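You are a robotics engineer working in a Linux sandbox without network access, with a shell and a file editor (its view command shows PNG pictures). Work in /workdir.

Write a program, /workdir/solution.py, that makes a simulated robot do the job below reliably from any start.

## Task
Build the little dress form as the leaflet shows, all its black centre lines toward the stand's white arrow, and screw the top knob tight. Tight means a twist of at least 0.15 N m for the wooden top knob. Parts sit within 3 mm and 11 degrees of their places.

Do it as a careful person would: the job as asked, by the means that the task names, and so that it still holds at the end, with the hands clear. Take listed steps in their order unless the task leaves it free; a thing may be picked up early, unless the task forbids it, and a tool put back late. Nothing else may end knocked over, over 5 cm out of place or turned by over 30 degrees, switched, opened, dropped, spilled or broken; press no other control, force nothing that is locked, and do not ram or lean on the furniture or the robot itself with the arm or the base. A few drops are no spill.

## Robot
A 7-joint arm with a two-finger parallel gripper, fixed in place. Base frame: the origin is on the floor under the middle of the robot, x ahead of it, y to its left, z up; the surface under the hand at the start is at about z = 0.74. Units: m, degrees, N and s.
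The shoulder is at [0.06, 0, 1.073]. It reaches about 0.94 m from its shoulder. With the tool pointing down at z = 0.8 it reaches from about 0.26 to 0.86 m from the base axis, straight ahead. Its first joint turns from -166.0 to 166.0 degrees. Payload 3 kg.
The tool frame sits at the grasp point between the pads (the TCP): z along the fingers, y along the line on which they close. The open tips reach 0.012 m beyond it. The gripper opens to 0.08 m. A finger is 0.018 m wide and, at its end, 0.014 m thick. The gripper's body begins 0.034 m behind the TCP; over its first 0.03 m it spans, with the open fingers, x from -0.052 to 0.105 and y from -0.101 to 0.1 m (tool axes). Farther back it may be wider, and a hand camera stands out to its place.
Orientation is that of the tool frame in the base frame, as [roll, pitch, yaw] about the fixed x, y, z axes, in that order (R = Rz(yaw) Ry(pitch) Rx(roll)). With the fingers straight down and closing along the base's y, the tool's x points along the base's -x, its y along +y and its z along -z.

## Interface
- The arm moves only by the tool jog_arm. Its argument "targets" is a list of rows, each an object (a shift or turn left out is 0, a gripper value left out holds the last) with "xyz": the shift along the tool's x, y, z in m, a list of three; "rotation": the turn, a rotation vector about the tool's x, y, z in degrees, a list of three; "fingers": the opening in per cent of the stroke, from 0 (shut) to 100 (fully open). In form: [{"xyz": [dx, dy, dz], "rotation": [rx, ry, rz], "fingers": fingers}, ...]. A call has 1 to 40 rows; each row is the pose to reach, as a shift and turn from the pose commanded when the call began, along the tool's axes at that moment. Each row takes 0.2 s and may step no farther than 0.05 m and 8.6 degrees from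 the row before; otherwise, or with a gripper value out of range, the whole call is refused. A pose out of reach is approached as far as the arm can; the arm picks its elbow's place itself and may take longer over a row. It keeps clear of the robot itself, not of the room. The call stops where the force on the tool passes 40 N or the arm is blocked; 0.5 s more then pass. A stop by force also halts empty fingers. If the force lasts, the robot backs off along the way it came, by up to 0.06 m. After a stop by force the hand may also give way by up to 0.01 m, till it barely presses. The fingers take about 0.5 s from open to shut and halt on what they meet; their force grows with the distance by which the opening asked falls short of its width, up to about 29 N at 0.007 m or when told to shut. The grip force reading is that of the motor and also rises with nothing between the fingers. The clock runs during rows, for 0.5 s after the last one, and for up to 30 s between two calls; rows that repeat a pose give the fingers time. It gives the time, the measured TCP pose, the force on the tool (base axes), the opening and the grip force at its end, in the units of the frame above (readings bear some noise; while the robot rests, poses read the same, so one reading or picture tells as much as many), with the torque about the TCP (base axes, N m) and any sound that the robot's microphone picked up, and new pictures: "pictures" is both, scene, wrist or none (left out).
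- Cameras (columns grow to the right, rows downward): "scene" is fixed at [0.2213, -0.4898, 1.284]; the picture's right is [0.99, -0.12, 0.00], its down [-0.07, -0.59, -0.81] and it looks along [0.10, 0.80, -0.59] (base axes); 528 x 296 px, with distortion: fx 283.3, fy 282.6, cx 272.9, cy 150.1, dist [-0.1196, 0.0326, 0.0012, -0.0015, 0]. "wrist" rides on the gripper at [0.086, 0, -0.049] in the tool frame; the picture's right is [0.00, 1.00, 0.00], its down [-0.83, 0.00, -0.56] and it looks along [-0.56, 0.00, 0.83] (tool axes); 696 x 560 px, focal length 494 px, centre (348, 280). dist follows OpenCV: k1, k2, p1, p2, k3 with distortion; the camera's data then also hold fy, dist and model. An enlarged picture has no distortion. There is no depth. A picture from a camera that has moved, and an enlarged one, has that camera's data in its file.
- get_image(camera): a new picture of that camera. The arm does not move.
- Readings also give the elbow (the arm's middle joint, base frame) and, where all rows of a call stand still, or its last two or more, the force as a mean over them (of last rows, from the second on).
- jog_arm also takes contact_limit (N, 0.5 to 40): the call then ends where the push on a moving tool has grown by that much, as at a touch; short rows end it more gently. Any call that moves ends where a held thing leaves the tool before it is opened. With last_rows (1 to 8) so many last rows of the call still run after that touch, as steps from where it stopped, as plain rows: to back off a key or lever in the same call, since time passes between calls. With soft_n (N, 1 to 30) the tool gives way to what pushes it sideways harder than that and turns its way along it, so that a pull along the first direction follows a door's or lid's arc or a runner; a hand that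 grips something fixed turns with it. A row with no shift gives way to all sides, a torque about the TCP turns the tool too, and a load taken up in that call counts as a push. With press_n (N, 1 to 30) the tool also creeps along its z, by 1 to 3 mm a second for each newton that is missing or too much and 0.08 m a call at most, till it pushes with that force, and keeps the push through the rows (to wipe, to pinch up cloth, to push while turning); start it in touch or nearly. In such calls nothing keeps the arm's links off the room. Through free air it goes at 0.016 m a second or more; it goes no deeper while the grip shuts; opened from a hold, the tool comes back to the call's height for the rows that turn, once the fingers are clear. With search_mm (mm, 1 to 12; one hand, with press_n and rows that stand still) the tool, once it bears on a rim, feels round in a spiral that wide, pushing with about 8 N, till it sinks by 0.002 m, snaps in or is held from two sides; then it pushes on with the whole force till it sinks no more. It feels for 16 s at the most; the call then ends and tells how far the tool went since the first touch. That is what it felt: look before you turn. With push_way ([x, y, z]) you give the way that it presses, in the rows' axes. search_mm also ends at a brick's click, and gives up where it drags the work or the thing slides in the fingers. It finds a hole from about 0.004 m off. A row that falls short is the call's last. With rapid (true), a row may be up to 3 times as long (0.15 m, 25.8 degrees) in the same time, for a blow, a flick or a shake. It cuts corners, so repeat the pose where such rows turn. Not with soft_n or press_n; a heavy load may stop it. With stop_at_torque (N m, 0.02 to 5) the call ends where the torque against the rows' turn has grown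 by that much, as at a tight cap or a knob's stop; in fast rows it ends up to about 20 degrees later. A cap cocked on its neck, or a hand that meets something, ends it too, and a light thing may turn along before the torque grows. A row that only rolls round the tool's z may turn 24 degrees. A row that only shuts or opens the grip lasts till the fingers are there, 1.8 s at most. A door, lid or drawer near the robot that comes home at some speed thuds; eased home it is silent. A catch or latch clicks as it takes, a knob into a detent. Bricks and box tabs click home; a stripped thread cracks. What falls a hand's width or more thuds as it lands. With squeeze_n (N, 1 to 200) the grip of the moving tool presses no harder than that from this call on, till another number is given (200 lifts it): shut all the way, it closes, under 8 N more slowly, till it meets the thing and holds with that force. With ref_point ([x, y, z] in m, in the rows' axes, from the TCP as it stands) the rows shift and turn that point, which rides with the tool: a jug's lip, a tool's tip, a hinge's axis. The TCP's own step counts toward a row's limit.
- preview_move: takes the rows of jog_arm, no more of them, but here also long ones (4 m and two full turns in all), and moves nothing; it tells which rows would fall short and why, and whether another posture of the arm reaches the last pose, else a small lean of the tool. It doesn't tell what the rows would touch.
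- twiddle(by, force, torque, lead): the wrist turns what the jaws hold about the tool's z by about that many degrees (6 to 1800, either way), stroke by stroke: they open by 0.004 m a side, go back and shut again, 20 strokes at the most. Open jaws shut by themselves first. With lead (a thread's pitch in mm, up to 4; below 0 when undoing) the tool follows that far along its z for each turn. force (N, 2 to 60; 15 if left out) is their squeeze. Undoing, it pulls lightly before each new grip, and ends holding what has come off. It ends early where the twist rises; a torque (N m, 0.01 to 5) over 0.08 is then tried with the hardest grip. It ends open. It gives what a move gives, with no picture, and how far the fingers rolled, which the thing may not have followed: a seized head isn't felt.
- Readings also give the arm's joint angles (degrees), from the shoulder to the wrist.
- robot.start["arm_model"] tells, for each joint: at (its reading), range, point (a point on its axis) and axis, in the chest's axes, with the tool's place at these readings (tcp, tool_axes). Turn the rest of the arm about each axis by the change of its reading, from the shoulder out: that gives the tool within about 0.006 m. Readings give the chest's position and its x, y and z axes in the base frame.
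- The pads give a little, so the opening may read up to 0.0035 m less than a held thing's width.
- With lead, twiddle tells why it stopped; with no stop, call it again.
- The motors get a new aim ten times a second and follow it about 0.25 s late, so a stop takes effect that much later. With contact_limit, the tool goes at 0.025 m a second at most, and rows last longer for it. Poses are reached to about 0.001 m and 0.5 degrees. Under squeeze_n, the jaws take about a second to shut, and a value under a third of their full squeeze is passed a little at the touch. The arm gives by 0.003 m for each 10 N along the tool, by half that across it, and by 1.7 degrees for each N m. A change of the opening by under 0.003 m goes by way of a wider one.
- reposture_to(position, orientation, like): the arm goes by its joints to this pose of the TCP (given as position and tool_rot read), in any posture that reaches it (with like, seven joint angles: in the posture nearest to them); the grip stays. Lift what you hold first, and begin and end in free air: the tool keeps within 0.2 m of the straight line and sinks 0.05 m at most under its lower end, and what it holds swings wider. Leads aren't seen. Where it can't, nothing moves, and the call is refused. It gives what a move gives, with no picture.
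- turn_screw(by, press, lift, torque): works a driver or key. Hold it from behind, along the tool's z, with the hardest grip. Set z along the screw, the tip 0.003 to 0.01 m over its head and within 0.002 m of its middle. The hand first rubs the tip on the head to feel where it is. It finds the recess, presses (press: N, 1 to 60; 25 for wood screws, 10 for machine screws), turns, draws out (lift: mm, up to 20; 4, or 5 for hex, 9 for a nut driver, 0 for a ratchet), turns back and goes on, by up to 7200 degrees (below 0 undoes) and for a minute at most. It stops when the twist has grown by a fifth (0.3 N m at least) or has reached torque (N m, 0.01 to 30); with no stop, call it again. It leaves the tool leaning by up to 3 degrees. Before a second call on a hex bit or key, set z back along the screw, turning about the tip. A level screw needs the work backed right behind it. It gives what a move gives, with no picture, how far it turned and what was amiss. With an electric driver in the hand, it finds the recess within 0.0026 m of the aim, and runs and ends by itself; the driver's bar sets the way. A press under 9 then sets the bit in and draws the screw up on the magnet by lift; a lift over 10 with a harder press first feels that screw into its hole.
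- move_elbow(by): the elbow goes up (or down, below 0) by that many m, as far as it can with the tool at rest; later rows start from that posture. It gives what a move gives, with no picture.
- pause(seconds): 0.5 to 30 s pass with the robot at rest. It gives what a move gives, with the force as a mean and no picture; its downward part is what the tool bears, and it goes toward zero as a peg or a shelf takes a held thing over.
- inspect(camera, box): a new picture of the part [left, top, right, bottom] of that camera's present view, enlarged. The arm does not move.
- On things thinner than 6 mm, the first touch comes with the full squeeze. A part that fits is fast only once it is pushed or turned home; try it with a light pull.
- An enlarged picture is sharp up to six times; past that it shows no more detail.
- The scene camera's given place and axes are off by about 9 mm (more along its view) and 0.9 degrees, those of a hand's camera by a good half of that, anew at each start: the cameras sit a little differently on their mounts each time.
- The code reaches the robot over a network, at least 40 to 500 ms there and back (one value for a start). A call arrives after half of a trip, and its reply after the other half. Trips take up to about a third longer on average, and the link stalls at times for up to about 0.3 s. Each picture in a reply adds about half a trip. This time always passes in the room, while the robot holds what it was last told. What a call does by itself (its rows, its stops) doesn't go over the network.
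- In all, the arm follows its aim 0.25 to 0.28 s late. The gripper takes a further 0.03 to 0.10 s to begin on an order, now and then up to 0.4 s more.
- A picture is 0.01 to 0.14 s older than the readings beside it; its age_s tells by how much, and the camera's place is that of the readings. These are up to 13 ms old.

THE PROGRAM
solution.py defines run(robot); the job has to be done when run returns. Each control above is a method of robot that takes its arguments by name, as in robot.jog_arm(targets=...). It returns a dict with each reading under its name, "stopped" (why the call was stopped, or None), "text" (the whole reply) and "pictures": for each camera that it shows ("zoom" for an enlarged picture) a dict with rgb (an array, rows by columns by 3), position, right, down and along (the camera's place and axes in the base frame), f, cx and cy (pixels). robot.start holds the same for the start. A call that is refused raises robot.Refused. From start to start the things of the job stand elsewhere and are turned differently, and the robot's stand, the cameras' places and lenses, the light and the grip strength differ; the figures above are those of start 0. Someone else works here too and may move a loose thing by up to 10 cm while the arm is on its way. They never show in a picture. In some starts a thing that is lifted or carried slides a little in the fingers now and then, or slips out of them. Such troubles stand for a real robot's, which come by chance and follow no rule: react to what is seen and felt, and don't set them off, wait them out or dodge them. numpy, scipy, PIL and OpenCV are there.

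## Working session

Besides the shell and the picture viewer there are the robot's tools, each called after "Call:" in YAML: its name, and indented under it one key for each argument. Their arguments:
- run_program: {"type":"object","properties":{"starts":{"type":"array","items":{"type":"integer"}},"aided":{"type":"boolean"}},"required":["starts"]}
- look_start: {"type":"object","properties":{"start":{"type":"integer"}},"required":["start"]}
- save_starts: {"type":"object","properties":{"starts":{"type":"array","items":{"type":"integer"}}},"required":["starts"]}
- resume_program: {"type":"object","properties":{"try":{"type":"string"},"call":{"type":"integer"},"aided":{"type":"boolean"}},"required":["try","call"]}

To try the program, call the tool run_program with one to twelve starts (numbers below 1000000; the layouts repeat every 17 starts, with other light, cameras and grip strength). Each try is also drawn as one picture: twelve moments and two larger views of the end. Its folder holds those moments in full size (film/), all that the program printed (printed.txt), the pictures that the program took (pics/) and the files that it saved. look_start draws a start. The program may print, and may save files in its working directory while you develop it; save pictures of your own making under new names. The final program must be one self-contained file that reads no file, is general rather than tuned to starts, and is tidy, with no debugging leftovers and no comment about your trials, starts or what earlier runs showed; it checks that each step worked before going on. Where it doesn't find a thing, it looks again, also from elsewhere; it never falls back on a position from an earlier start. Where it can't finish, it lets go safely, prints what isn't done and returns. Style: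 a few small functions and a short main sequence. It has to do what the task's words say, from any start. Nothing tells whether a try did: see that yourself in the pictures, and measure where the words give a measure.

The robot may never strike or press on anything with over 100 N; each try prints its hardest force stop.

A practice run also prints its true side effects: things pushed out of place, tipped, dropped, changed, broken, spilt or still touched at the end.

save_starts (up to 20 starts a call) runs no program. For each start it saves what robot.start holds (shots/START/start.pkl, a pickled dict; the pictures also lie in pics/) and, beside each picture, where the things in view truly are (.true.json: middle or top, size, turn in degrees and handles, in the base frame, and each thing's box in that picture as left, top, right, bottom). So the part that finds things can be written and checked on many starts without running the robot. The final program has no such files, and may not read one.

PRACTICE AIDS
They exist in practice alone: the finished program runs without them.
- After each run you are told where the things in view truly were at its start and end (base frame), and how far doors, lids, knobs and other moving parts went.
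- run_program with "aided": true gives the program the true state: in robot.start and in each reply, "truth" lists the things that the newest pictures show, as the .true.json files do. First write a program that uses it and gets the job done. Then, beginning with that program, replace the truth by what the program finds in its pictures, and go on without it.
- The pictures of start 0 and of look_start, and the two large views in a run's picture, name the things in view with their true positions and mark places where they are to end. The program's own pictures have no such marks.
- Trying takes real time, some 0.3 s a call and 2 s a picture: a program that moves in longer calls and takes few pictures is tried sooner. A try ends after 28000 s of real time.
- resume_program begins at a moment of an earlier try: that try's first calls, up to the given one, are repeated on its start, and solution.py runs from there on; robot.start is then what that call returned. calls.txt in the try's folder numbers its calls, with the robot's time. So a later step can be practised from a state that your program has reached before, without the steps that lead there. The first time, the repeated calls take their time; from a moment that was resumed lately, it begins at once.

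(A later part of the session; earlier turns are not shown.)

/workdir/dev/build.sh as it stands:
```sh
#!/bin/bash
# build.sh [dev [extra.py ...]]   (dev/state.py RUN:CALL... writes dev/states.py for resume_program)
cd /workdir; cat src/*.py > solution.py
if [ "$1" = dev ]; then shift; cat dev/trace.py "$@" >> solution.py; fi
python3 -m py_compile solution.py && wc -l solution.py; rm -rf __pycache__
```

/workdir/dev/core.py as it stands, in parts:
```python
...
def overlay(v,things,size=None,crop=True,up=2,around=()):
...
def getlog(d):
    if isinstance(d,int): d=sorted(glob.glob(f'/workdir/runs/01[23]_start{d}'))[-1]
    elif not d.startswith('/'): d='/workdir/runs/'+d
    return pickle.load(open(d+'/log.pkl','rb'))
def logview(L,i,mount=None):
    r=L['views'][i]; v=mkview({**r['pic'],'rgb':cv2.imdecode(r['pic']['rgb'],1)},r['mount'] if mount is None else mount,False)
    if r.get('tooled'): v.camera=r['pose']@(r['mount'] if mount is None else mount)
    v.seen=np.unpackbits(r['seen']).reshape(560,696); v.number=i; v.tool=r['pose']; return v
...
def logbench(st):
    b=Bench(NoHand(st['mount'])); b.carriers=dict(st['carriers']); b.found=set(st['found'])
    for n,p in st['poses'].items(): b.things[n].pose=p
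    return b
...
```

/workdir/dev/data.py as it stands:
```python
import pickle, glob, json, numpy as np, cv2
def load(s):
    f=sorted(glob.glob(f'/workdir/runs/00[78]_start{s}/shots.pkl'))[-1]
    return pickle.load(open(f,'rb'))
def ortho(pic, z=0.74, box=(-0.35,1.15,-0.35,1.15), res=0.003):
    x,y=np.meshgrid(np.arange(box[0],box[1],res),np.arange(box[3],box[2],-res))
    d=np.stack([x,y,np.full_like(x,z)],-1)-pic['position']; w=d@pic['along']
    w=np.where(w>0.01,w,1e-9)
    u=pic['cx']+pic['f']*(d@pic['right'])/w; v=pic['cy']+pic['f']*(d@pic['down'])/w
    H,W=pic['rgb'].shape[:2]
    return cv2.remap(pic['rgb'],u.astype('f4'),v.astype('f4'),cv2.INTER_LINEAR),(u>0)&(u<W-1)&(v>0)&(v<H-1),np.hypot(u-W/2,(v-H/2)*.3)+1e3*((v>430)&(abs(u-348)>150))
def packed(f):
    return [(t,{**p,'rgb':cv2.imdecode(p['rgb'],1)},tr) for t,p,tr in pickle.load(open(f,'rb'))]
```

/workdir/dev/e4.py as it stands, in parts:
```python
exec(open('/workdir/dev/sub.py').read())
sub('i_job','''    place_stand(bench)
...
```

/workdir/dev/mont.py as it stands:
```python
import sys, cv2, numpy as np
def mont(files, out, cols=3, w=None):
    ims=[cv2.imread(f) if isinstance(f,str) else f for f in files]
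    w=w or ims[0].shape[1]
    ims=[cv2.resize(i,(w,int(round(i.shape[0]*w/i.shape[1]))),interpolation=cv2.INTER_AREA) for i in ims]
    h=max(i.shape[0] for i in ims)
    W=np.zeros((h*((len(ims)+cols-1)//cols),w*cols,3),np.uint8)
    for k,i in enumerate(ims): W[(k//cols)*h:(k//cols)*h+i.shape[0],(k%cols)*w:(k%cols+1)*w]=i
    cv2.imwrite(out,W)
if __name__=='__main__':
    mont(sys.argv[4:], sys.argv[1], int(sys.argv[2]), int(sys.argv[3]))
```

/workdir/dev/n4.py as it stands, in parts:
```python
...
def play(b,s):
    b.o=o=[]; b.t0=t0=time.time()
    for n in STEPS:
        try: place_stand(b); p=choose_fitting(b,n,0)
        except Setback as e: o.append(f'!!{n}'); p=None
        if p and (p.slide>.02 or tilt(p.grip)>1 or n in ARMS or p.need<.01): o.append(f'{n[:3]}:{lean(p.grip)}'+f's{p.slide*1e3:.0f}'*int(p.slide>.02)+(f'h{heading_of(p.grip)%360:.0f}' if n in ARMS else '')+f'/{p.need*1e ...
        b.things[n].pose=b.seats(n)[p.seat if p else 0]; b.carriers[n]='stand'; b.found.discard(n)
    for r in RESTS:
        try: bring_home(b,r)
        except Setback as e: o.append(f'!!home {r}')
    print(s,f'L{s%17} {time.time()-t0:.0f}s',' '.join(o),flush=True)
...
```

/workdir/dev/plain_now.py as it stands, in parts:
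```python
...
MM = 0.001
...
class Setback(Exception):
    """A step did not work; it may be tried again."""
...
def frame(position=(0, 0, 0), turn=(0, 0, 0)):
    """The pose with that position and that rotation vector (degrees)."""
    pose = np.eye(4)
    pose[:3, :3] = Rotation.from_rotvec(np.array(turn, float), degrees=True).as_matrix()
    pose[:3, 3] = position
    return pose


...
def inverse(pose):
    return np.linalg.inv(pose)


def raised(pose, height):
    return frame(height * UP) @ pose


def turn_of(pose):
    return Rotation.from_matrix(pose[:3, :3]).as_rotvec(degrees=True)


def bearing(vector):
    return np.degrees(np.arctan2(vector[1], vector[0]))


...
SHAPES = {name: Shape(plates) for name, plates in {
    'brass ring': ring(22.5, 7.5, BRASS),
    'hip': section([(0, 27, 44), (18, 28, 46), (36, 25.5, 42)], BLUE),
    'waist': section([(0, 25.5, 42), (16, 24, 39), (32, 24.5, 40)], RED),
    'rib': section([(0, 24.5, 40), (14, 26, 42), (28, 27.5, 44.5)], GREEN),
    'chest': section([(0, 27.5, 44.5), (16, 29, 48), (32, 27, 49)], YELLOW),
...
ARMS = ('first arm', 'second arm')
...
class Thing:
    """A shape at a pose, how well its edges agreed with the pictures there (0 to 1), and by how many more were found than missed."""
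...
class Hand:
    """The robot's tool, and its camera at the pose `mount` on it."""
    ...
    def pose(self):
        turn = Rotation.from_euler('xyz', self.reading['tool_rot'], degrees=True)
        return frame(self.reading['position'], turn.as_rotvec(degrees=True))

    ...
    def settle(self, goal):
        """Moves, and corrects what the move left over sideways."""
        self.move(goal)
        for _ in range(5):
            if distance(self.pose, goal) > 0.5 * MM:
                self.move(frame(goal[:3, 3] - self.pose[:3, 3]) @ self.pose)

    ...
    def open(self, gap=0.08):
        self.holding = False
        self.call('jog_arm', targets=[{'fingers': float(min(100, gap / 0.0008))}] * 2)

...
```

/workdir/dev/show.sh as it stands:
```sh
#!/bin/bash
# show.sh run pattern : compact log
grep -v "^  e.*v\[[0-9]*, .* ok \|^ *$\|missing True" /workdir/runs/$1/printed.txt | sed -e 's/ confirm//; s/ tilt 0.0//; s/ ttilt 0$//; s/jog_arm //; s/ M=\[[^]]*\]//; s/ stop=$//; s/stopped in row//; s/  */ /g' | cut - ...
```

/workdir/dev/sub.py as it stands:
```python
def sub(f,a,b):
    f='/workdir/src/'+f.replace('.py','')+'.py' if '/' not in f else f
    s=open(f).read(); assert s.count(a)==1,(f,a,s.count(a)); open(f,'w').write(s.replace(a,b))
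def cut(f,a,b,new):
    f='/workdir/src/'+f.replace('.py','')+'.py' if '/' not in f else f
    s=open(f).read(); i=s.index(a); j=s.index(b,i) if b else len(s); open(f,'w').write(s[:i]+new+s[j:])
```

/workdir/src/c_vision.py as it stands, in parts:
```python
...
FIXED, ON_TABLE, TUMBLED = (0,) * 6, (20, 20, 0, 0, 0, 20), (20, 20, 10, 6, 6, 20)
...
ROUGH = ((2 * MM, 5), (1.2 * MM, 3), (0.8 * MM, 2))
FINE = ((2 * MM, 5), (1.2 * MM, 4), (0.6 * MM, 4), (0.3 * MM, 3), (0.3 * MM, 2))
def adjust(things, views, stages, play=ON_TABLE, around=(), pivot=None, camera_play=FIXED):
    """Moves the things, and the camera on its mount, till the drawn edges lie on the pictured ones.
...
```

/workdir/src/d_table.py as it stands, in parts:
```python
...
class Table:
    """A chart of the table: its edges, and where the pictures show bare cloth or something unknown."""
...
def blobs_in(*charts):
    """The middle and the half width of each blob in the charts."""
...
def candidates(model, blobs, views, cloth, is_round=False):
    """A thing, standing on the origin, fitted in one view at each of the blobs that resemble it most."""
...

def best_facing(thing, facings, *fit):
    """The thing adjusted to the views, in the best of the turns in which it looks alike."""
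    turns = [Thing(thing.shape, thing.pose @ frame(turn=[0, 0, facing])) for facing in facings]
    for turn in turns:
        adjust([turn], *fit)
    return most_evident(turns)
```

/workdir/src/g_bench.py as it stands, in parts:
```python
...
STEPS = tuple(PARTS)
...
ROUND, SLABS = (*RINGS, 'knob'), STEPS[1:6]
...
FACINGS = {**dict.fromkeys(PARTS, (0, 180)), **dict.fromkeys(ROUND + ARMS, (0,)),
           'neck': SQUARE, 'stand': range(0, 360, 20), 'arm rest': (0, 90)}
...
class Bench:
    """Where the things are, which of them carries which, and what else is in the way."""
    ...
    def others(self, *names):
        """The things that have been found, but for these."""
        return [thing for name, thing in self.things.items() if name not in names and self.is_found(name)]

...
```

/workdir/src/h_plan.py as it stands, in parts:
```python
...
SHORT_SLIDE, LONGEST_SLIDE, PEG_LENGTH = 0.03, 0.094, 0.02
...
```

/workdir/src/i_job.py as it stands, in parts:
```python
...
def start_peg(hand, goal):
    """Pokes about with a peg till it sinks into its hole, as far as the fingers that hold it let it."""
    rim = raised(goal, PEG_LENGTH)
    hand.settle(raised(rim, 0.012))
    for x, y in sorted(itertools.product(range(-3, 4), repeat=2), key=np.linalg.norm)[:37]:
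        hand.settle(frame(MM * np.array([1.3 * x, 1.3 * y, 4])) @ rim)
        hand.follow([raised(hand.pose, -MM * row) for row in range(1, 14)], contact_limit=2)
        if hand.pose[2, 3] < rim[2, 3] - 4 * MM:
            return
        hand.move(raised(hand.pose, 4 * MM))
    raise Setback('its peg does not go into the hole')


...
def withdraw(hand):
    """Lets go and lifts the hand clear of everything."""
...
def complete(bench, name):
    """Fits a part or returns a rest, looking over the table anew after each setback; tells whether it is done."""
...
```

```bash
cd /workdir && cat > dev/q5.py <<'E'
exec(open('/workdir/dev/core.py').read())
def one(s):
    L=getlog(f'045_start{s}'); e=[e for e in L['events'] if e['kind']=='survey'][0]; b=logbench(e['before']); V=[logview(L,i,b.hand.mount) for i in e['views']]
    o=[s]
    for n in ('shoulder','neck','hip','rib'):
        ev=[]
        for f in FACINGS[n]:
            t=Thing(SHAPES[n],b.things[n].pose@frame(turn=[0,0,f])); adjust([t],V,ROUGH,ON_TABLE,b.others(n)); ev.append(t.evidence)
        o.append(f'{n} {ev[0]:.0f} margin {ev[0]-max(ev[1:]):.0f}')
    print(*o,flush=True)
with Pool(2) as p: p.map(one,range(141,153),1)
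E
python3 dev/q5.py
```

```text
141 shoulder 896 margin 100 neck 329 margin 62 hip 926 margin 183 rib 1001 margin 189
142 shoulder 734 margin 96 neck 337 margin 89 hip 928 margin 166 rib 581 margin 143
144 shoulder 604 margin 74 neck 325 margin 75 hip 710 margin 132 rib 694 margin 188
143 shoulder 579 margin 56 neck 425 margin 109 hip 1059 margin 189 rib 856 margin 229
145 shoulder 782 margin 62 neck 333 margin 76 hip 1322 margin 255 rib 572 margin 141
146 shoulder 671 margin 78 neck 398 margin 105 hip 940 margin 146 rib 669 margin 127
147 shoulder 558 margin 65 neck 475 margin 135 hip 1313 margin 260 rib 693 margin 159
148 shoulder 600 margin 82 neck 504 margin 123 hip 1361 margin 245 rib 482 margin 105
149 shoulder 625 margin 54 neck 318 margin 75 hip 505 margin -79 rib 806 margin 164
150 shoulder 929 margin 113 neck 387 margin 99 hip 1019 margin 163 rib 747 margin 175
151 shoulder 807 margin 81 neck 478 margin 118 hip 1139 margin 218 rib 567 margin 161
152 shoulder 519 margin 54 neck 390 margin 90 hip 1189 margin 265 rib 897 margin 225
```

```bash
cd /workdir && grep "hip" runs/045_start149/printed.txt | cut -c1-170 | head; cat > dev/q6.py <<'E'
exec(open('/workdir/dev/core.py').read())
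L=getlog('045_start149'); e=[e for e in L['events'] if e['kind']=='survey'][0]; b=logbench(e['before']); V=[logview(L,i,b.hand.mount) for i in e['views']]
print(b.things['hip'].place,bearing(b.things['hip'].pose[:,0]))
table=Table(V); blobs=blobs_in(table.covered)
for th in candidates(Thing(SHAPES['hip'],np.eye(4)),blobs,V,table.cloth):
    print('cand',np.round(th.place*1e3),bearing(th.pose[:,0]))
    for f in (0,180):
        t=Thing(th.shape,th.pose@frame(turn=[0,0,f])); adjust([t],V,ROUGH); print('  ',np.round(t.place*1e3),round(bearing(t.pose[:,0])),t.agreement,t.evidence)
for run,k in (('045_start150',71),('045_start150',82),('045_start150',93)):
    L=getlog(run); e=L['events'][k]; b=logbench(e['before']); v=[logview(L,i) for i in e['views']]; n=e['name']
    for f in (0,180):
        t=Thing(SHAPES[n],b.things[n].pose@frame(turn=[0,0,f])); adjust([t],v,FINE,ON_TABLE,b.others(n)); print(k,f,round(bearing(t.pose[:,0])),t.agreement,t.evidence)
mont([overlay(v,[],None,False,1) for v in V[:6]],'m.png',3)
E
python3 dev/q6.py
```

```text
FIT hip lean -22 heading 90 need 0.012 slide 69
  e12 #74 confirm hip v[14] ok 0.61 (157.1,718.5,740.0) yaw -115.3 tilt 0.0 step [-0.4 -0.3  0. ] [  -0.    -0.  -179.1]
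hip: the hip faces another way
  e21 #98 confirm hip v[19, 20, 21] ok 0.78 (156.5,719.1,740.0) yaw -116.0 tilt 0.0 step [-0.2 -0.8  0. ] [ 0.   0.  -0.7]
FIT hip lean -22 heading -90 need 0.012 slide 69
  e27 #102 confirm hip v[22] ok 0.69 (156.6,719.0,740.0) yaw -116.0 tilt 0.0 step [0.1 0.2 0. ] [ 0.  0. -0.]
  e28 #117 confirm hip v[23] ok 0.57 (500.9,533.4,1009.3) yaw -154.3 tilt 0.1 step [ 0.   0.  -0.1] [ 0. -0. -0.]
  e31 #132 confirm hip v[24] ok 0.82 (501.1,534.1,794.4) yaw -154.5 tilt 0.0 step [-0.1  0.  -1.6] [ 0.   0.  -0.8]
[0.15702556 0.71903174 0.74      ] 63.76048268668005
cand [157. 719. 740.] -116.44658796498915
   [157. 719. 740.] -116 0.7793072437553593 586.1668938845395
   [157. 719. 740.] 64 0.7387805351138452 502.47813109809056
cand [247. 576. 740.] 81.09161313099807
   [250. 575. 740.] 80 0.26298599985631926 -606.8604304662441
   [249. 575. 740.] -99 0.2579577652965198 -631.8189521744499
cand [341. 345. 740.] 176.2743524218895
   [342. 343. 740.] 170 0.3407018830066535 -410.633025544003
   [342. 344. 740.] -10 0.30957563976069413 -539.0891189586955
cand [283. 441. 740.] -44.43562765622816
   [284. 447. 740.] -50 0.219461593102405 -646.4296929408565
   [284. 447. 740.] 132 0.2240080097757881 -650.8569318457303
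71 0 48 0.5533269956179303 168.8363108396981
71 180 -132 0.5335365709426978 129.48168496118157
82 0 -132 0.6270332463548303 253.33457553376206
82 180 48 0.6668590584325819 303.38582274718203
93 0 48 0.6564810273162641 364.6454942405223
93 180 -132 0.656038907909805 352.73861034158614
```

```bash
cd /workdir && cat > dev/e5.py <<'E'
exec(open('/workdir/dev/sub.py').read())
cut('d_table','def best_facing',None,'''def best_facing(thing, facings, views, stages, play=ON_TABLE, around=(), pivot=None):
    """The thing adjusted to the views, in the best of the turns in which it looks alike.

    The turns are compared once more at the very same place, where only the markings tell them apart.
    """
    for stages, play in [(stages, play), (stages[-1:], FIXED)][:len(facings)]:
        turns = [Thing(thing.shape, thing.pose @ frame(turn=[0, 0, facing])) for facing in facings]
        for turn in turns:
            adjust([turn], views, stages, play, around, pivot)
        thing = most_evident(turns)
    return thing
''')
E
python3 dev/e5.py; cat > dev/q7.py <<'E'
exec(open('/workdir/dev/core.py').read())
me0=most_evident; LOG=[]
def most_evident(ts):
    ts=list(ts); LOG.append([round(t.evidence) for t in ts]); return me0(ts)
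def one(s):
    L=getlog(f'045_start{s}'); o=[s]
    for k,e in enumerate(L['events']):
        if e['kind']=='confirm' and e['name'] in ('shoulder','neck') and e['args'][1].get('facings',(0,))!=(0,) and e['ok']:
            b=logbench(e['before']); v=[logview(L,i) for i in e['views']]; n=e['name']; LOG.clear()
            t=best_facing(b.things[n],FACINGS[n],v,FINE,ON_TABLE,b.others(n)); a,c=LOG
            o.append(f'| {n} e{k} {a[0]-max(a[1:])} -> {c[0]-max(c[1:])} turn {turn_of(inverse(b.things[n].pose)@t.pose)[2]:.0f}')
    print(*o,flush=True)
with Pool(2) as p: p.map(one,range(141,151),1)
E
python3 dev/q7.py; head -12 runs/045_start149/printed.txt | cut -c1-150
```

```text
142 | shoulder e32 29 -> 33 turn 0 | neck e38 112 -> 116 turn -0
141 | shoulder e58 78 -> 74 turn -0 | shoulder e69 57 -> 43 turn 0 | neck e74 110 -> 106 turn 1
143 | shoulder e62 34 -> 39 turn 0 | neck e67 72 -> 78 turn 1
144 | shoulder e92 44 -> 38 turn -0 | neck e97 105 -> 106 turn 1
145 | shoulder e59 15 -> 18 turn 0 | shoulder e70 41 -> 40 turn 0 | shoulder e82 42 -> 41 turn -0 | neck e87 105 -> 110 turn 0
146 | shoulder e30 42 -> 40 turn -0 | neck e35 105 -> 104 turn 0
147 | shoulder e60 26 -> 20 turn -0 | neck e65 70 -> 79 turn -1
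148 | shoulder e45 29 -> 34 turn 0 | neck e50 59 -> 58 turn -1
149 | shoulder e47 30 -> 31 turn 0 | neck e52 119 -> 122 turn 1
150 | shoulder e71 40 -> -6 turn 180 | shoulder e82 -50 -> 39 turn -180 | shoulder e93 12 -> 11 turn 0 | neck e98 113 -> 114 turn 1
  mount [-0.77 -7.27 -0.8 ] [-0.65  0.28 -0.06] 8 views [0.67]
  e0 #28 confirm brass ring v[5, 6, 7] ok 0.60 (421.4,425.7,748.0) yaw -40.7 tilt 0.0 step [-0.3  0.2  0. ] [ 0.  0. -0.]
  e1 #28 confirm steel ring v[5, 6, 7] ok 0.60 (474.1,379.5,748.0) yaw -40.7 tilt 0.0 step [ 0.3 -0.5  0. ] [ 0.  0. -0.]
  e2 #28 confirm first arm v[5, 6, 7] ok 0.70 (638.0,472.4,900.0) yaw 143.5 tilt 2.5 step [ 0.5 -0.1 -0. ] [ 0.1  0.3 -0.5]
  e3 #28 confirm second arm v[5, 6, 7] ok 0.70 (666.0,452.0,900.0) yaw -36.1 tilt 2.3 step [ 0.1 -0.   0. ] [ 0.   0.1 -0. ]
  missing True
  mount [-0.34 -7.5  -3.03] [-0.81  0.23 -0.11] 8 views [0.72, 0.64, 0.79, 0.79, 0.72, 0.77, 0.74, 0.78, 0.75, 0.79]
  e4 survey 43s table (594.3,-23.9,740.0) yaw 45.2 tilt 0.0 [0.582 1.24 ]
FIT brass ring lean -35 heading -195 need 0.012 slide 92
  e5 #32 confirm brass ring v[8] ok 0.60 (421.2,424.5,748.0) yaw -40.7 tilt 0.0 step [ 0.3 -0.6  0. ] [ 0.  0. -0.]
    #36 t=110 jog_arm {'contact_limit': 4} p=[419.5, 429.7, 762.9] F=[0.1, 0.3, -0.1] M=[-0.03, 0.0, -0.03] gap=0.0611 j7=-36.8  stop=
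    #41 t=115 jog_arm {} p=[418.2, 428.8, 760.3] F=[0.0, -0.7, -1.0] M=[0.03, 0.0, -0.01] gap=0.0429 j7=-37.3  stop=
```

```bash
cd /workdir && cat > dev/e6.py <<'E'
exec(open('/workdir/dev/sub.py').read())
cut('d_table','def best_facing',None,'''def best_facing(thing, facings, views, stages, play=ON_TABLE, around=(), pivot=None):
    """The thing adjusted to the views, in the best of the turns in which it looks alike; in doubt, in the given one.

    The turns are compared once more at the very same place, where only the markings tell them apart.
    """
    front = thing.pose[:3, 0]
    for stages, play in [(stages, play), (stages[-1:], FIXED)][:len(facings)]:
        turns = [Thing(thing.shape, thing.pose @ frame(turn=[0, 0, facing])) for facing in facings]
        for turn in turns:
            adjust([turn], views, stages, play, around, pivot)
        thing = max(turns, key=lambda turn: turn.evidence + 15 * (turn.pose[:3, 0] @ front > 0.8))
    return thing
''')
E
python3 dev/e6.py; (time python3 dev/n4.py) > dev/n4.out 2>&1 & 
cd /workdir; python3 dev/state.py 2>&1 | tail -3; cat dev/state.py; cat dev/r10.py
```

```text
# state.py RUN:CALL ... -> dev/states.py with the bench states known at those calls
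exec(open('/workdir/dev/core.py').read())
import base64
out='import base64 as _b64\n'
for a in sys.argv[1:]:
    run,call=a.split(':'); call=int(call); L=getlog(run)
    if 'mark' in L: st=L['mark'][2]
    else:
        at=lambda e: L['views'][e['views'][-1]]['call'] if e['views'] else 0
        later=[e for e in L['events'] if at(e)>call]; st=(later[0] if later else L['events'][-1])['before']
    e=next(e for e in L['events'] if e['kind']=='survey'); T=Table([logview(L,i,e['before']['mount']) for i in e['views']])
    st={**st,'homes':st.get('homes',{}),'table':(T.pose,T.size),'joints':L['calls'][call-1][2]['joint angles'],'tag':a}
    print(a,st['carriers'].keys(),st['found'])
    out+=f"_RESUME.append(_pickle.loads(_b64.b64decode({base64.b64encode(pickle.dumps(st))!r})))\n"
open('/workdir/dev/states.py','w').write(out)
# first-survey regression
exec(open('/workdir/dev/core.py').read())
def one(s):
    b0,V,T=surveyed(s); b=Bench(b0.hand); t0=time.time(); ok=b.recognise(V); o=[]
    for n in b.standing():
        if n in T:
            d=inverse(true_pose(T[n]))@b.things[n].pose; e=np.linalg.norm(d[:2,3])*1e3; y=wrap(bearing(d[:,0])*(2 if 'rest' in n and n=='arm rest' else 1))
            if e>2.5 or (abs(y)>6 and n not in ROUND): o.append(f'{n} {e:.1f}mm {y:.0f}deg')
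    print(s,ok,len(b.carriers),f'{time.time()-t0:.0f}s',o,flush=True)
for s in range(34,51): one(s)
```

```bash
cd /workdir && for s in 132 134 139; do echo "== $s"; dev/show.sh 044_start$s | sed -n '/^FIT first arm.*RIGHT/,/^first arm: /p' | grep -v "mount\|missing" | sed 's/ j7=[-0-9.]*//; s/contact_limit/cl/' | cut -c1-130 | head -32; done; cat dev/n4.out | cut -c1-330
```

```text
== 132
FIT first arm lean 47 heading -251 need 0.005 slide 0 RIGHT -40 -> 47 (666.8,451.7,920.0) yaw -35.7
 e71 #219 first arm v[50] ok 0.64 (516.1,243.9,745.1) yaw -141.9 tilt 87.4 step [ 0.2 0. -1.3] [-0. 0.1 -0. ] | err [-1.1 0.6] dz 
 #223 t=677 {'cl': 4} p=[505.9, 232.9, 758.3] F=[-0.1, 0.3, 0.1] gap=0.0575 
 #227 t=681 {} p=[505.7, 231.8, 757.4] F=[0.0, 0.4, -0.1] gap=0.0419 
 #242 t=707 {'cl': 2} p=[678.4, 436.4, 915.0] F=[-0.7, -0.1, 0.7] gap=0.0418 
 #246 t=714 {} p=[688.4, 429.1, 1187.7] F=[-0.8, -0.1, 0.9] gap=0.0001 
 #251 t=726 {'press_n': 4} p=[668.5, 450.9, 915.1] F=[-1.6, -1.4, 3.2] gap=0.0001 
first arm: it had fallen over and has been turned
== 134
FIT first arm lean 48 heading -105 need 0.005 slide 0 RIGHT -40 -> 48 (735.6,325.7,920.0) yaw 112.3
 e50 #191 first arm v[40] ok 0.64 (299.4,532.6,746.2) yaw 161.6 tilt 87.7 step [ 0.3 -0.1 -0.4] [0. 0.1 0. ] | err [-1. -0.8] dz -
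 #195 t=510 {'cl': 4} p=[285.1, 540.6, 759.0] F=[0.6, -0.4, 0.6] gap=0.0582 
 #201 t=516 {} p=[285.0, 540.8, 755.9] F=[-0.3, -0.3, -0.3] gap=0.0423 
 #215 t=539 {'cl': 2} p=[724.3, 340.2, 914.9] F=[-0.1, 1.0, -0.9] gap=0.0423 
 #219 t=544 {} p=[718.3, 351.1, 1190.2] F=[0.0, 0.1, 0.7] gap=0.0 
 #228 t=560 {'press_n': 4} p=[735.4, 328.1, 915.3] F=[-1.2, -1.4, 3.8] gap=0.0 
first arm: it had fallen over and has been turned
== 139
FIT first arm lean 48 heading -108 need 0.005 slide 0 RIGHT -40 -> 48 (705.7,261.7,920.0) yaw 152.8
 e50 #185 first arm v[40] ok 0.65 (159.6,567.3,745.0) yaw -121.2 tilt 88.1 step [ 0.1 0. -1.9] [0. 0. 0.] | err [ 0.7 -1.4] dz -16
 #188 t=510 {'cl': 4} p=[149.3, 555.4, 759.0] F=[-0.3, -0.1, 0.7] gap=0.058 
 #190 t=513 {} p=[148.9, 555.5, 756.5] F=[-0.3, -0.6, 0.0] gap=0.0419 
 #192 t=520 {} p=[375.9, 512.1, 1191.6] F=[1.7, -1.6, 0.4] gap=0.0 thud stop= 12: the held thing left the tool
first arm: it slipped out of the fingers
```

```bash
cd /workdir && cat > dev/e7.py <<'E'
exec(open('/workdir/dev/sub.py').read())
sub('i_job','''    rim = raised(goal, PEG_LENGTH)
    hand.settle(raised(rim, 0.012))
    for x, y in sorted(itertools.product(range(-3, 4), repeat=2), key=np.linalg.norm)[:37]:
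''','''    rim = raised(goal, PEG_LENGTH)
    hand.settle(raised(rim, 0.012))
    width = hand.gap
    for x, y in sorted(itertools.product(range(-3, 4), repeat=2), key=np.linalg.norm)[:37]:
        if hand.gap < width - MM:
            raise Setback('it is turning in the fingers')
''')
E
python3 dev/e7.py; sed -i 's/try: place_stand(b); p=choose_fitting(b,n,0)/try:\n            if n==STEPS[0]: place_stand(b)\n            p=choose_fitting(b,n,0)/' dev/n4.py; pkill -f n4.py; (time python3 dev/n4.py) > dev/n4.out 2>&1 &
cd /workdir; python3 dev/state.py 045_start151:47 045_start144:508 041_start122:148 041_start119:157; cat > dev/x_ring.py <<'E'

STEPS0 = STEPS
def _run0(robot):
    bench = Bench(Hand(robot)); withdraw(bench.hand)
    print('RESULT', complete(bench, 'brass ring'))
E
dev/build.sh dev dev/states.py dev/x_ring.py; (for i in $(seq 20); do sleep 10; top -bn1 | sed -n 8,12p; echo; done > /tmp/top.txt &) 
```

```text
045_start151:47 dict_keys(['steel ring', 'first arm', 'second arm']) {'neck', 'arm rest', 'hip', 'shoulder', 'stand', 'waist', 'knob', 'ring rest', 'chest', 'rib'}
045_start144:508 dict_keys(['second arm', 'brass ring', 'hip', 'waist', 'rib', 'chest', 'shoulder', 'neck', 'steel ring', 'knob']) {'ring rest', 'stand', 'arm rest'}
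041_start122:148 dict_keys(['brass ring', 'steel ring', 'second arm']) {'ring rest', 'stand', 'arm rest'}
041_start119:157 dict_keys(['brass ring', 'steel ring', 'second arm']) {'ring rest', 'stand', 'arm rest'}
1854 solution.py
```

Call:
resume_program:
  try: "045_start151"
  call: 47
  aided: true

```text
start 151: the program ran to its end; ended at 408 s after 123 calls; force stops 0; side effects: none; picture: runs/046_start151/film.png
truly, at the start (base frame, m): form stand middle [0.436, 0.54, 0.864], turned -137.0 degrees; brass seat ring middle [0.516, 0.319, 0.751], turned 136.0 degrees; hip section middle [0.37, 0.397, 0.758], turned -137.0 degrees; waist section middle [0.449, 0.213, 0.756], turned -118.0 degrees; rib section middle [0.181, 0.512, 0.754], turned 40.0 degrees; chest section middle [0.584, 0.47, 0.756], turned 148.0 degrees; shoulder section middle [0.343, 0.66, 0.755], turned -54.0 degrees; neck section middle [0.248, 0.611, 0.75], turned 118.0 degrees; steel neck ring middle [0.566, 0.27, 0.751], turned 136.0 degrees; padded arm middle [0.754, 0.282, 0.835], turned -68.0 degrees; padded arm middle [0.73, 0.339, 0.835], turned 112.0 degrees; wooden top knob middle [0.249, 0.4, 0.755], turned -124.0 degrees; ring rest middle [0.539, 0.296, 0.744], turned -44.0 degrees
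truly, at the end (base frame, m): form stand middle [0.436, 0.54, 0.864], turned -137.0 degrees; brass seat ring middle [0.436, 0.54, 0.793], turned -153.0 degrees; hip section middle [0.37, 0.397, 0.758], turned -137.0 degrees; waist section middle [0.449, 0.213, 0.756], turned -118.0 degrees; rib section middle [0.181, 0.512, 0.754], turned 40.0 degrees; chest section middle [0.584, 0.47, 0.756], turned 148.0 degrees; shoulder section middle [0.343, 0.66, 0.755], turned -54.0 degrees; neck section middle [0.248, 0.611, 0.75], turned 118.0 degrees; steel neck ring middle [0.566, 0.27, 0.751], turned 136.0 degrees; padded arm middle [0.754, 0.282, 0.835], turned -68.0 degrees; padded arm middle [0.73, 0.339, 0.835], turned 112.0 degrees; wooden top knob middle [0.249, 0.4, 0.755], turned -124.0 degrees; dress form leaflet middle [0.429, 0.807, 0.873], turned -44.0 degrees; ring rest middle [0.539, 0.296, 0.744], turned -44.0 degrees
```

```bash
cd /workdir && dev/show.sh 046_start151 | grep -v "mount\|missing" | cut -c1-170; head -30 /tmp/top.txt | cut -c1-90; cat dev/n4.out | cut -c1-360
```

```text
RESUME 045_start151:47
 e14 #29 brass ring v[6, 7, 8] NO 0.14 (436.2,540.4,806.1) yaw 134.1 step [ 0. 0. 16.1] [0. 0. 0.] | err [-51.8 108.4] dz 66.1 dyaw 1.1
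 e16 #29 brass ring v[6, 7, 8] NO 0.24 (523.0,314.2,748.0) yaw -44.5 step [8.1 1.4 0. ] [ 0. 0. -0.] | err [ 35. -117.8] dz 8.0 dyaw -177.5
STRAY brass ring True (488.1,431.5,740.0) yaw 53.0 mid [488. 432. 745.]
 truth [0.488, 0.432, 0.743] 0
 e17 survey 15s table (699.9,-129.0,740.0) yaw 45.1 [0.579 1.432]
FIT brass ring lean 0 heading 0 need 0.005 slide 0 RIGHT 0 -> 0 (516.2,318.9,748.0) yaw -44.5
 e18 #46 brass ring v[12] ok 0.68 (487.7,431.2,740.0) yaw 63.4 step [-0.7 0. 0. ] [ 0. 0. -0.] | err [-0.3 -0.8] dz 0.0 dyaw -69.6
 #49 t=244 {'contact_limit': 4} p=[487.2, 429.4, 752.3] F=[-0.1, -0.2, 0.4] gap=0.0607 j7=-21.4 
 #56 t=251 {} p=[488.5, 431.2, 752.5] F=[-0.4, 0.0, 3.1] gap=0.0431 j7=-20.9 
 #60 t=264 {'contact_limit': 4} p=[515.8, 319.2, 763.5] F=[-0.6, 0.1, -0.9] gap=0.0431 j7=71.8 
 #61 t=267 {'contact_limit': 4} p=[515.2, 318.9, 760.4] F=[0.4, -0.3, 0.4] gap=0.0431 j7=71.8 stop= 11: contact
brass ring: it had fallen over and has been turned
 e33 #93 brass ring v[19, 20, 21] NO 0.14 (436.0,540.3,805.1) yaw 133.9 step [ 0.1 0. 15.1] [0. 0. 0.] | err [-79. 221.3] dz 57.1 dyaw 107.9
 e36 survey 9s table (700.3,-128.8,740.0) yaw 45.1 [0.578 1.432]
FIT brass ring lean -35 heading 90 need 0.012 slide 92
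 e37 #99 brass ring v[22] ok 0.65 (514.7,318.5,748.0) yaw -44.3 step [-0.2 -0.8 0. ] [ 0. 0. -0.] | err [-0.3 -0.5] dz 0.0 dyaw -70.3
 #102 t=364 {'contact_limit': 4} p=[518.4, 323.1, 762.0] F=[0.1, -0.7, 0.6] gap=0.0608 j7=-5.3 
 #109 t=371 {} p=[517.9, 321.8, 759.9] F=[-0.7, 0.1, -0.5] gap=0.0433 j7=-5.7 
 e38 #114 brass ring v[23] ok 0.44 (433.7,542.2,1008.9) yaw 43.5 tilt 13.5 step [0. 0. 0.1] [0. 0. 0.] | err [-0.3 0.2] dz 5.9 dyaw -73.5 ttilt 13
 e39 #114 stand v[23] ok 0.77 (435.9,540.2,740.0) yaw 132.7 step [0.1 0.1 0. ] [ 0. 0. -1.2] | err [-0.1 0.2] dz 0.0 dyaw -0.3
 #116 t=386 {'contact_limit': 3} p=[434.0, 542.8, 981.8] F=[-0.3, 0.7, -1.3] gap=0.043 j7=-59.4 stop= 2: contact
 #117 t=399 {'press_n': 4, 'search_mm': 4} p=[433.6, 543.4, 902.3] F=[0.1, -0.3, -0.9] gap=0.043 j7=-55.3 
 #118 t=400 {'contact_limit': 3} p=[433.7, 543.5, 894.3] F=[-0.1, 0.4, -0.4] gap=0.043 j7=-54.9 
 #119 t=401 {} p=[433.6, 543.4, 893.5] F=[0.0, 0.3, 0.8] gap=0.0601 j7=-55.1 thud
 e40 #123 stand v[24] ok 0.70 (435.9,540.3,740.0) yaw 132.8 step [ 0.2 -0. 0. ] [ 0. 0. -1.1] | err [-0.1 0.3] dz 0.0 dyaw -0.2
 e41 #123 brass ring v[24] ok 0.73 (435.9,540.5,788.4) yaw 42.8 step [ 0.2 0.1 -1.6] [ 0. 0. -0.] | err [-0.1 0.5] dz -1.6 dyaw -74.2
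RESULT True
10215 agent     20   0  418556  80604  13432 R  77.9   2.0   0:12.10 python3.13
10214 agent     20   0  417668  79700  13380 R  63.3   2.0   0:08.57 python3.13
  615 root      20   0   43532  31972   5640 S   4.9   0.8   4:09.84 python3.13
    1 root      10 -10   67712  14152  10040 S   0.0   0.3   3:50.28 process_a+
    2 root      20   0       0      0      0 S   0.0   0.0   0:00.02 kthreadd

10214 agent     20   0  418512  80512  13380 R  98.8   2.0   0:15.58 python3.13
10215 agent     20   0  418556  80860  13688 R  89.0   2.0   0:19.03 python3.13
    1 root      10 -10   67712  14152  10040 S   0.0   0.3   3:50.31 process_a+
    2 root      20   0       0      0      0 S   0.0   0.0   0:00.02 kthreadd
    3 root      20   0       0      0      0 S   0.0   0.0   0:00.00 pool_work+

10215 agent     20   0  418556  81028  13752 R  99.9   2.0   0:26.50 python3.13
10214 agent     20   0  419676  81772  13436 R  85.6   2.0   0:22.48 python3.13
 7518 root      20   0       0      0      0 I   4.8   0.0   1:29.42 kdamond.0
    1 root      10 -10   68304  14620  10040 S   0.0   0.4   3:50.37 process_a+
    2 root      20   0       0      0      0 S   0.0   0.0   0:00.02 kthreadd

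10214 agent     20   0  420468  82524  13436 R  97.7   2.0   0:31.04 python3.13
10215 agent     20   0  418556  81028  13752 R  68.4   2.0   0:34.62 python3.13
 7518 root      20   0       0      0      0 I   4.9   0.0   1:29.48 kdamond.0
    1 root      10 -10   67788  14176  10040 S   0.0   0.3   3:50.43 process_a+
    2 root      20   0       0      0      0 S   0.0   0.0   0:00.02 kthreadd

10214 agent     20   0  420468  82524  13436 R 100.0   2.0   0:39.44 python3.13
10215 agent     20   0  418556  81136  13820 R  96.4   2.0   0:41.61 python3.13
    1 root      10 -10   67788  14176  10040 S   0.0   0.3   3:50.48 process_a+
    2 root      20   0       0      0      0 S   0.0   0.0   0:00.02 kthreadd
    3 root      20   0       0      0      0 S   0.0   0.0   0:00.00 pool_work+

35 L1 48s [stand 20mm turn 0 lean 0 lift 0.012 @25s] bra:-35s92/8 hip:-22s69/12 wai:-8s42/5 rib:-22/12 [chest 130mm turn 0 lean -42 lift 0 @34s] che:-8s43/12 sho:0s22/12 nec:0/12 ste:0/12 kno:0/12 fir:8h180/8 [arm rest 100mm turn -20 lean -22 lift 0.012 @43s] sec:8h180/8 [arm rest 80mm turn 20 lean -8 lift 0.012 @48s]
34 L0 62s [stand 60mm turn 0 lean 0 lift 0.012 @57s] bra:-35s92/12 hip:-22s69/12 [waist 0mm turn 45 lean 0 lift 0.012 @59s] wai:-22s37/12 rib:-22/12 che:-22/12 sho:-22/5 nec:0/12 ste:-8/12 kno:0/12 fir:8h180/8 sec:8h165/5
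36 L2 19s [stand 130mm turn 0 lean -8 lift 0.012 @13s] bra:-35s92/12 hip:-22s69/12 wai:0s46/5 rib:-22/12 che:0s44/12 sho:0s22/12 nec:0/12 ste:0/12 [knob 20mm turn 0 lean -8 lift 0.012 @18s] kno:0/12 fir:8h180/8 sec:8h180/8
38 L4 3s bra:-35s92/8 hip:-22s69/12 wai:-22s37/12 rib:-22/12 che:-22/12 sho:-8s21/12 nec:0/12 ste:0/12 kno:0/12 fir:8h180/8 sec:8h180/8
37 L3 9s bra:-35s92/12 hip:-22s69/12 wai:-22s37/12 rib:-22/12 che:-22/12 [shoulder 20mm turn 0 lean 0 lift 0 @8s] sho:-8s21/12 nec:0/12 ste:0/12 kno:0/12 fir:8h180/8 sec:8h180/8
40 L6 6s bra:-35s92/12 hip:-15s72/8 wai:-15s40/8 rib:-28/12 che:0s44/12 sho:0s22/12 nec:0/12 ste:0/12 kno:0/12 [arm rest 20mm turn -0 lean 0 lift 0.012 @6s] fir:8h180/8 sec:8h180/8
41 L7 24s [stand 40mm turn 0 lean 0 lift 0.012 @16s] bra:-35s92/12 hip:-22s69/12 wai:-28s35/12 rib:-22/12 che:0s44/12 sho:0s22/12 nec:0/12 ste:-28/5 kno:0/12 fir:8h180/8 [arm rest 0mm turn -20 lean 0 lift 0.012 @24s] sec:8h180/8
39 L5 37s bra:-35s92/12 hip:-8s74/5 [waist 80mm turn 0 lean -8 lift 0 @18s] wai:-42s32/8 rib:0s76/12 che:0s44/12 [shoulder 20mm turn 0 lean 0 lift 0 @20s] sho:0s22/12 nec:0/12 ste:0/12 [knob 20mm turn -0 lean -8 lift 0.012 @25s] kno:0/12 fir:8h180/8 [arm rest 60mm turn -20 lean -15 lift 0.012 @34s] sec:8h165/5 [arm rest 40mm turn 20 lean -8 lift 0.012 @37s]
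43 L9 17s bra:-35s92/12 hip:-22s69/12 wai:-22s37/12 rib:-22/12 che:22s42/5 [shoulder 40mm turn 0 lean 0 lift 0 @11s] sho:-8s21/8 nec:0/12 ste:0/12 kno:0/12 fir:8h180/8 [arm rest 20mm turn -20 lean 0 lift 0.012 @17s] sec:8h180/8
42 L8 26s [stand 330mm turn 0 lean 15 lift 0.028 @13s] bra:-35s92/12 hip:-22s69/12 [waist 0mm turn 90 lean -22 lift 0.012 @15s] wai:-8s42/5 rib:-22/12 che:0s44/12 sho:0s22/12 nec:0/12 [ring rest 60mm turn 0 lean -15 lift 0 @22s] ste:-8/12 kno:0/12 fir:15h180/8 [arm rest 0mm turn -20 lean 0 lift 0.012 @24s] sec:8h180/8 [ring rest 40mm turn -0 lean -15 lift 0 
45 L11 10s bra:-35s92/8 hip:-8s74/5 [waist 40mm turn -45 lean -8 lift 0.012 @8s] wai:-8s42/5 rib:0s76/12 che:-22/12 sho:0s22/12 nec:0/12 ste:0/12 kno:0/12 fir:8h180/8 sec:8h180/8
46 L12 6s bra:-35s92/8 hip:-22s69/12 wai:-22s37/12 rib:-22/12 che:-22/12 sho:0s22/8 nec:8/12 ste:0/12 kno:0/12 fir:-28h0/5 sec:8h180/8
47 L13 7s bra:-35s92/12 hip:-22s69/12 wai:-22s37/12 rib:-22/12 che:8s43/8 sho:0s22/12 nec:0/12 ste:0/12 kno:0/12 fir:8h165/5 [arm rest 0mm turn -20 lean 0 lift 0.012 @6s] sec:-28h0/5
44 L10 28s bra:-35s92/12 hip:-22s69/12 wai:-22s37/12 rib:-22/12 che:-22/12 sho:0s22/12 nec:0/12 ste:0/12 [knob 60mm turn -0 lean -35 lift 0.012 @17s] kno:0/8 [arm rest 40mm turn 20 lean 8 lift 0.012 @25s] fir:8h165/5 sec:15h165/8 [arm rest 20mm turn -20 lean -15 lift 0.012 @28s]
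49 L15 10s bra:-35s92/12 hip:-22s69/12 wai:-22s37/12 rib:-22/12 che:-22/12 [shoulder 20mm turn -0 lean 0 lift 0 @8s] sho:-8s21/8 nec:0/12 ste:0/12 kno:0/12 fir:8h180/8 sec:8h180/8
48 L14 13s bra:-35s92/12 hip:-22s69/12 [waist 20mm turn 0 lean 0 lift 0 @5s] wai:-22s37/12 rib:0s76/12 che:-22/12 sho:0s22/12 nec:0/12 ste:-8/12 kno:0/12 [arm rest 0mm turn 20 lean 0 lift 0.012 @8s] fir:15h165/8 [arm rest 0mm turn -20 lean 0 lift 0.012 @12s] sec:8h180/8
50 L16 16s [ring rest 20mm turn -0 lean 0 lift 0 @14s] bra:-35s92/8 hip:-22s69/12 wai:-22s37/12 rib:-22/12 che:-22/12 sho:0s22/12 nec:0/12 ste:0/12 kno:0/12 fir:8h180/5 sec:-28h0/5

real	2m59.104s
user	4m5.957s
sys	0m0.331s
```

```bash
cd /workdir && cp -r src dev/src_v5 && cat > dev/x_slip.py <<'E'

_SLIP, _DUE = {}, [None]
_deliver0, _call1, _run1 = deliver, Hand.call, _run0
def deliver(bench, name, fitting, held):
    _DUE[0] = _SLIP.pop(name, None)
    try: _deliver0(bench, name, fitting, held)
    finally: _DUE[0] = None
def _slipcall(self, control, **a):
    if _DUE[0] is not None and self.holding and control == 'jog_arm' and list(a) == ['targets'] and 'xyz' in a['targets'][0]:
        rows = a['targets']
        if _DUE[0] < len(rows) or len(rows) < 3 and self.pose[2, 3] > 1.0:
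            k = min(_DUE[0], len(rows) - 1); _DUE[0] = None; print('FORCED SLIP')
            _call1(self, control, targets=[{**r, 'fingers': min(100, self.gap / 0.0008 + 12)} if i >= k else r for i, r in enumerate(rows[:k + 3])])
            return _call1(self, control, targets=[{'fingers': 0}])
        _DUE[0] -= len(rows)
    return _call1(self, control, **a)
Hand.call = _slipcall
def _run0(robot):
    rng = np.random.default_rng(int(abs(robot.start['position'][0]) * 1e5 + abs(robot.start['pictures']['wrist']['f']) * 100))
    for group in (SLABS, SLABS, ('knob', 'steel ring', 'brass ring', 'neck'), ARMS):
        _SLIP[str(rng.choice(group))] = int(rng.integers(5, 24))
    print('SLIPS', _SLIP)
    _run1(robot)
E
dev/build.sh dev dev/x_slip.py; (for i in $(seq 40); do sleep 60; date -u; top -bn1 | sed -n 3,18p; echo; done > /tmp/top.txt &)
```

```text
1867 solution.py
```

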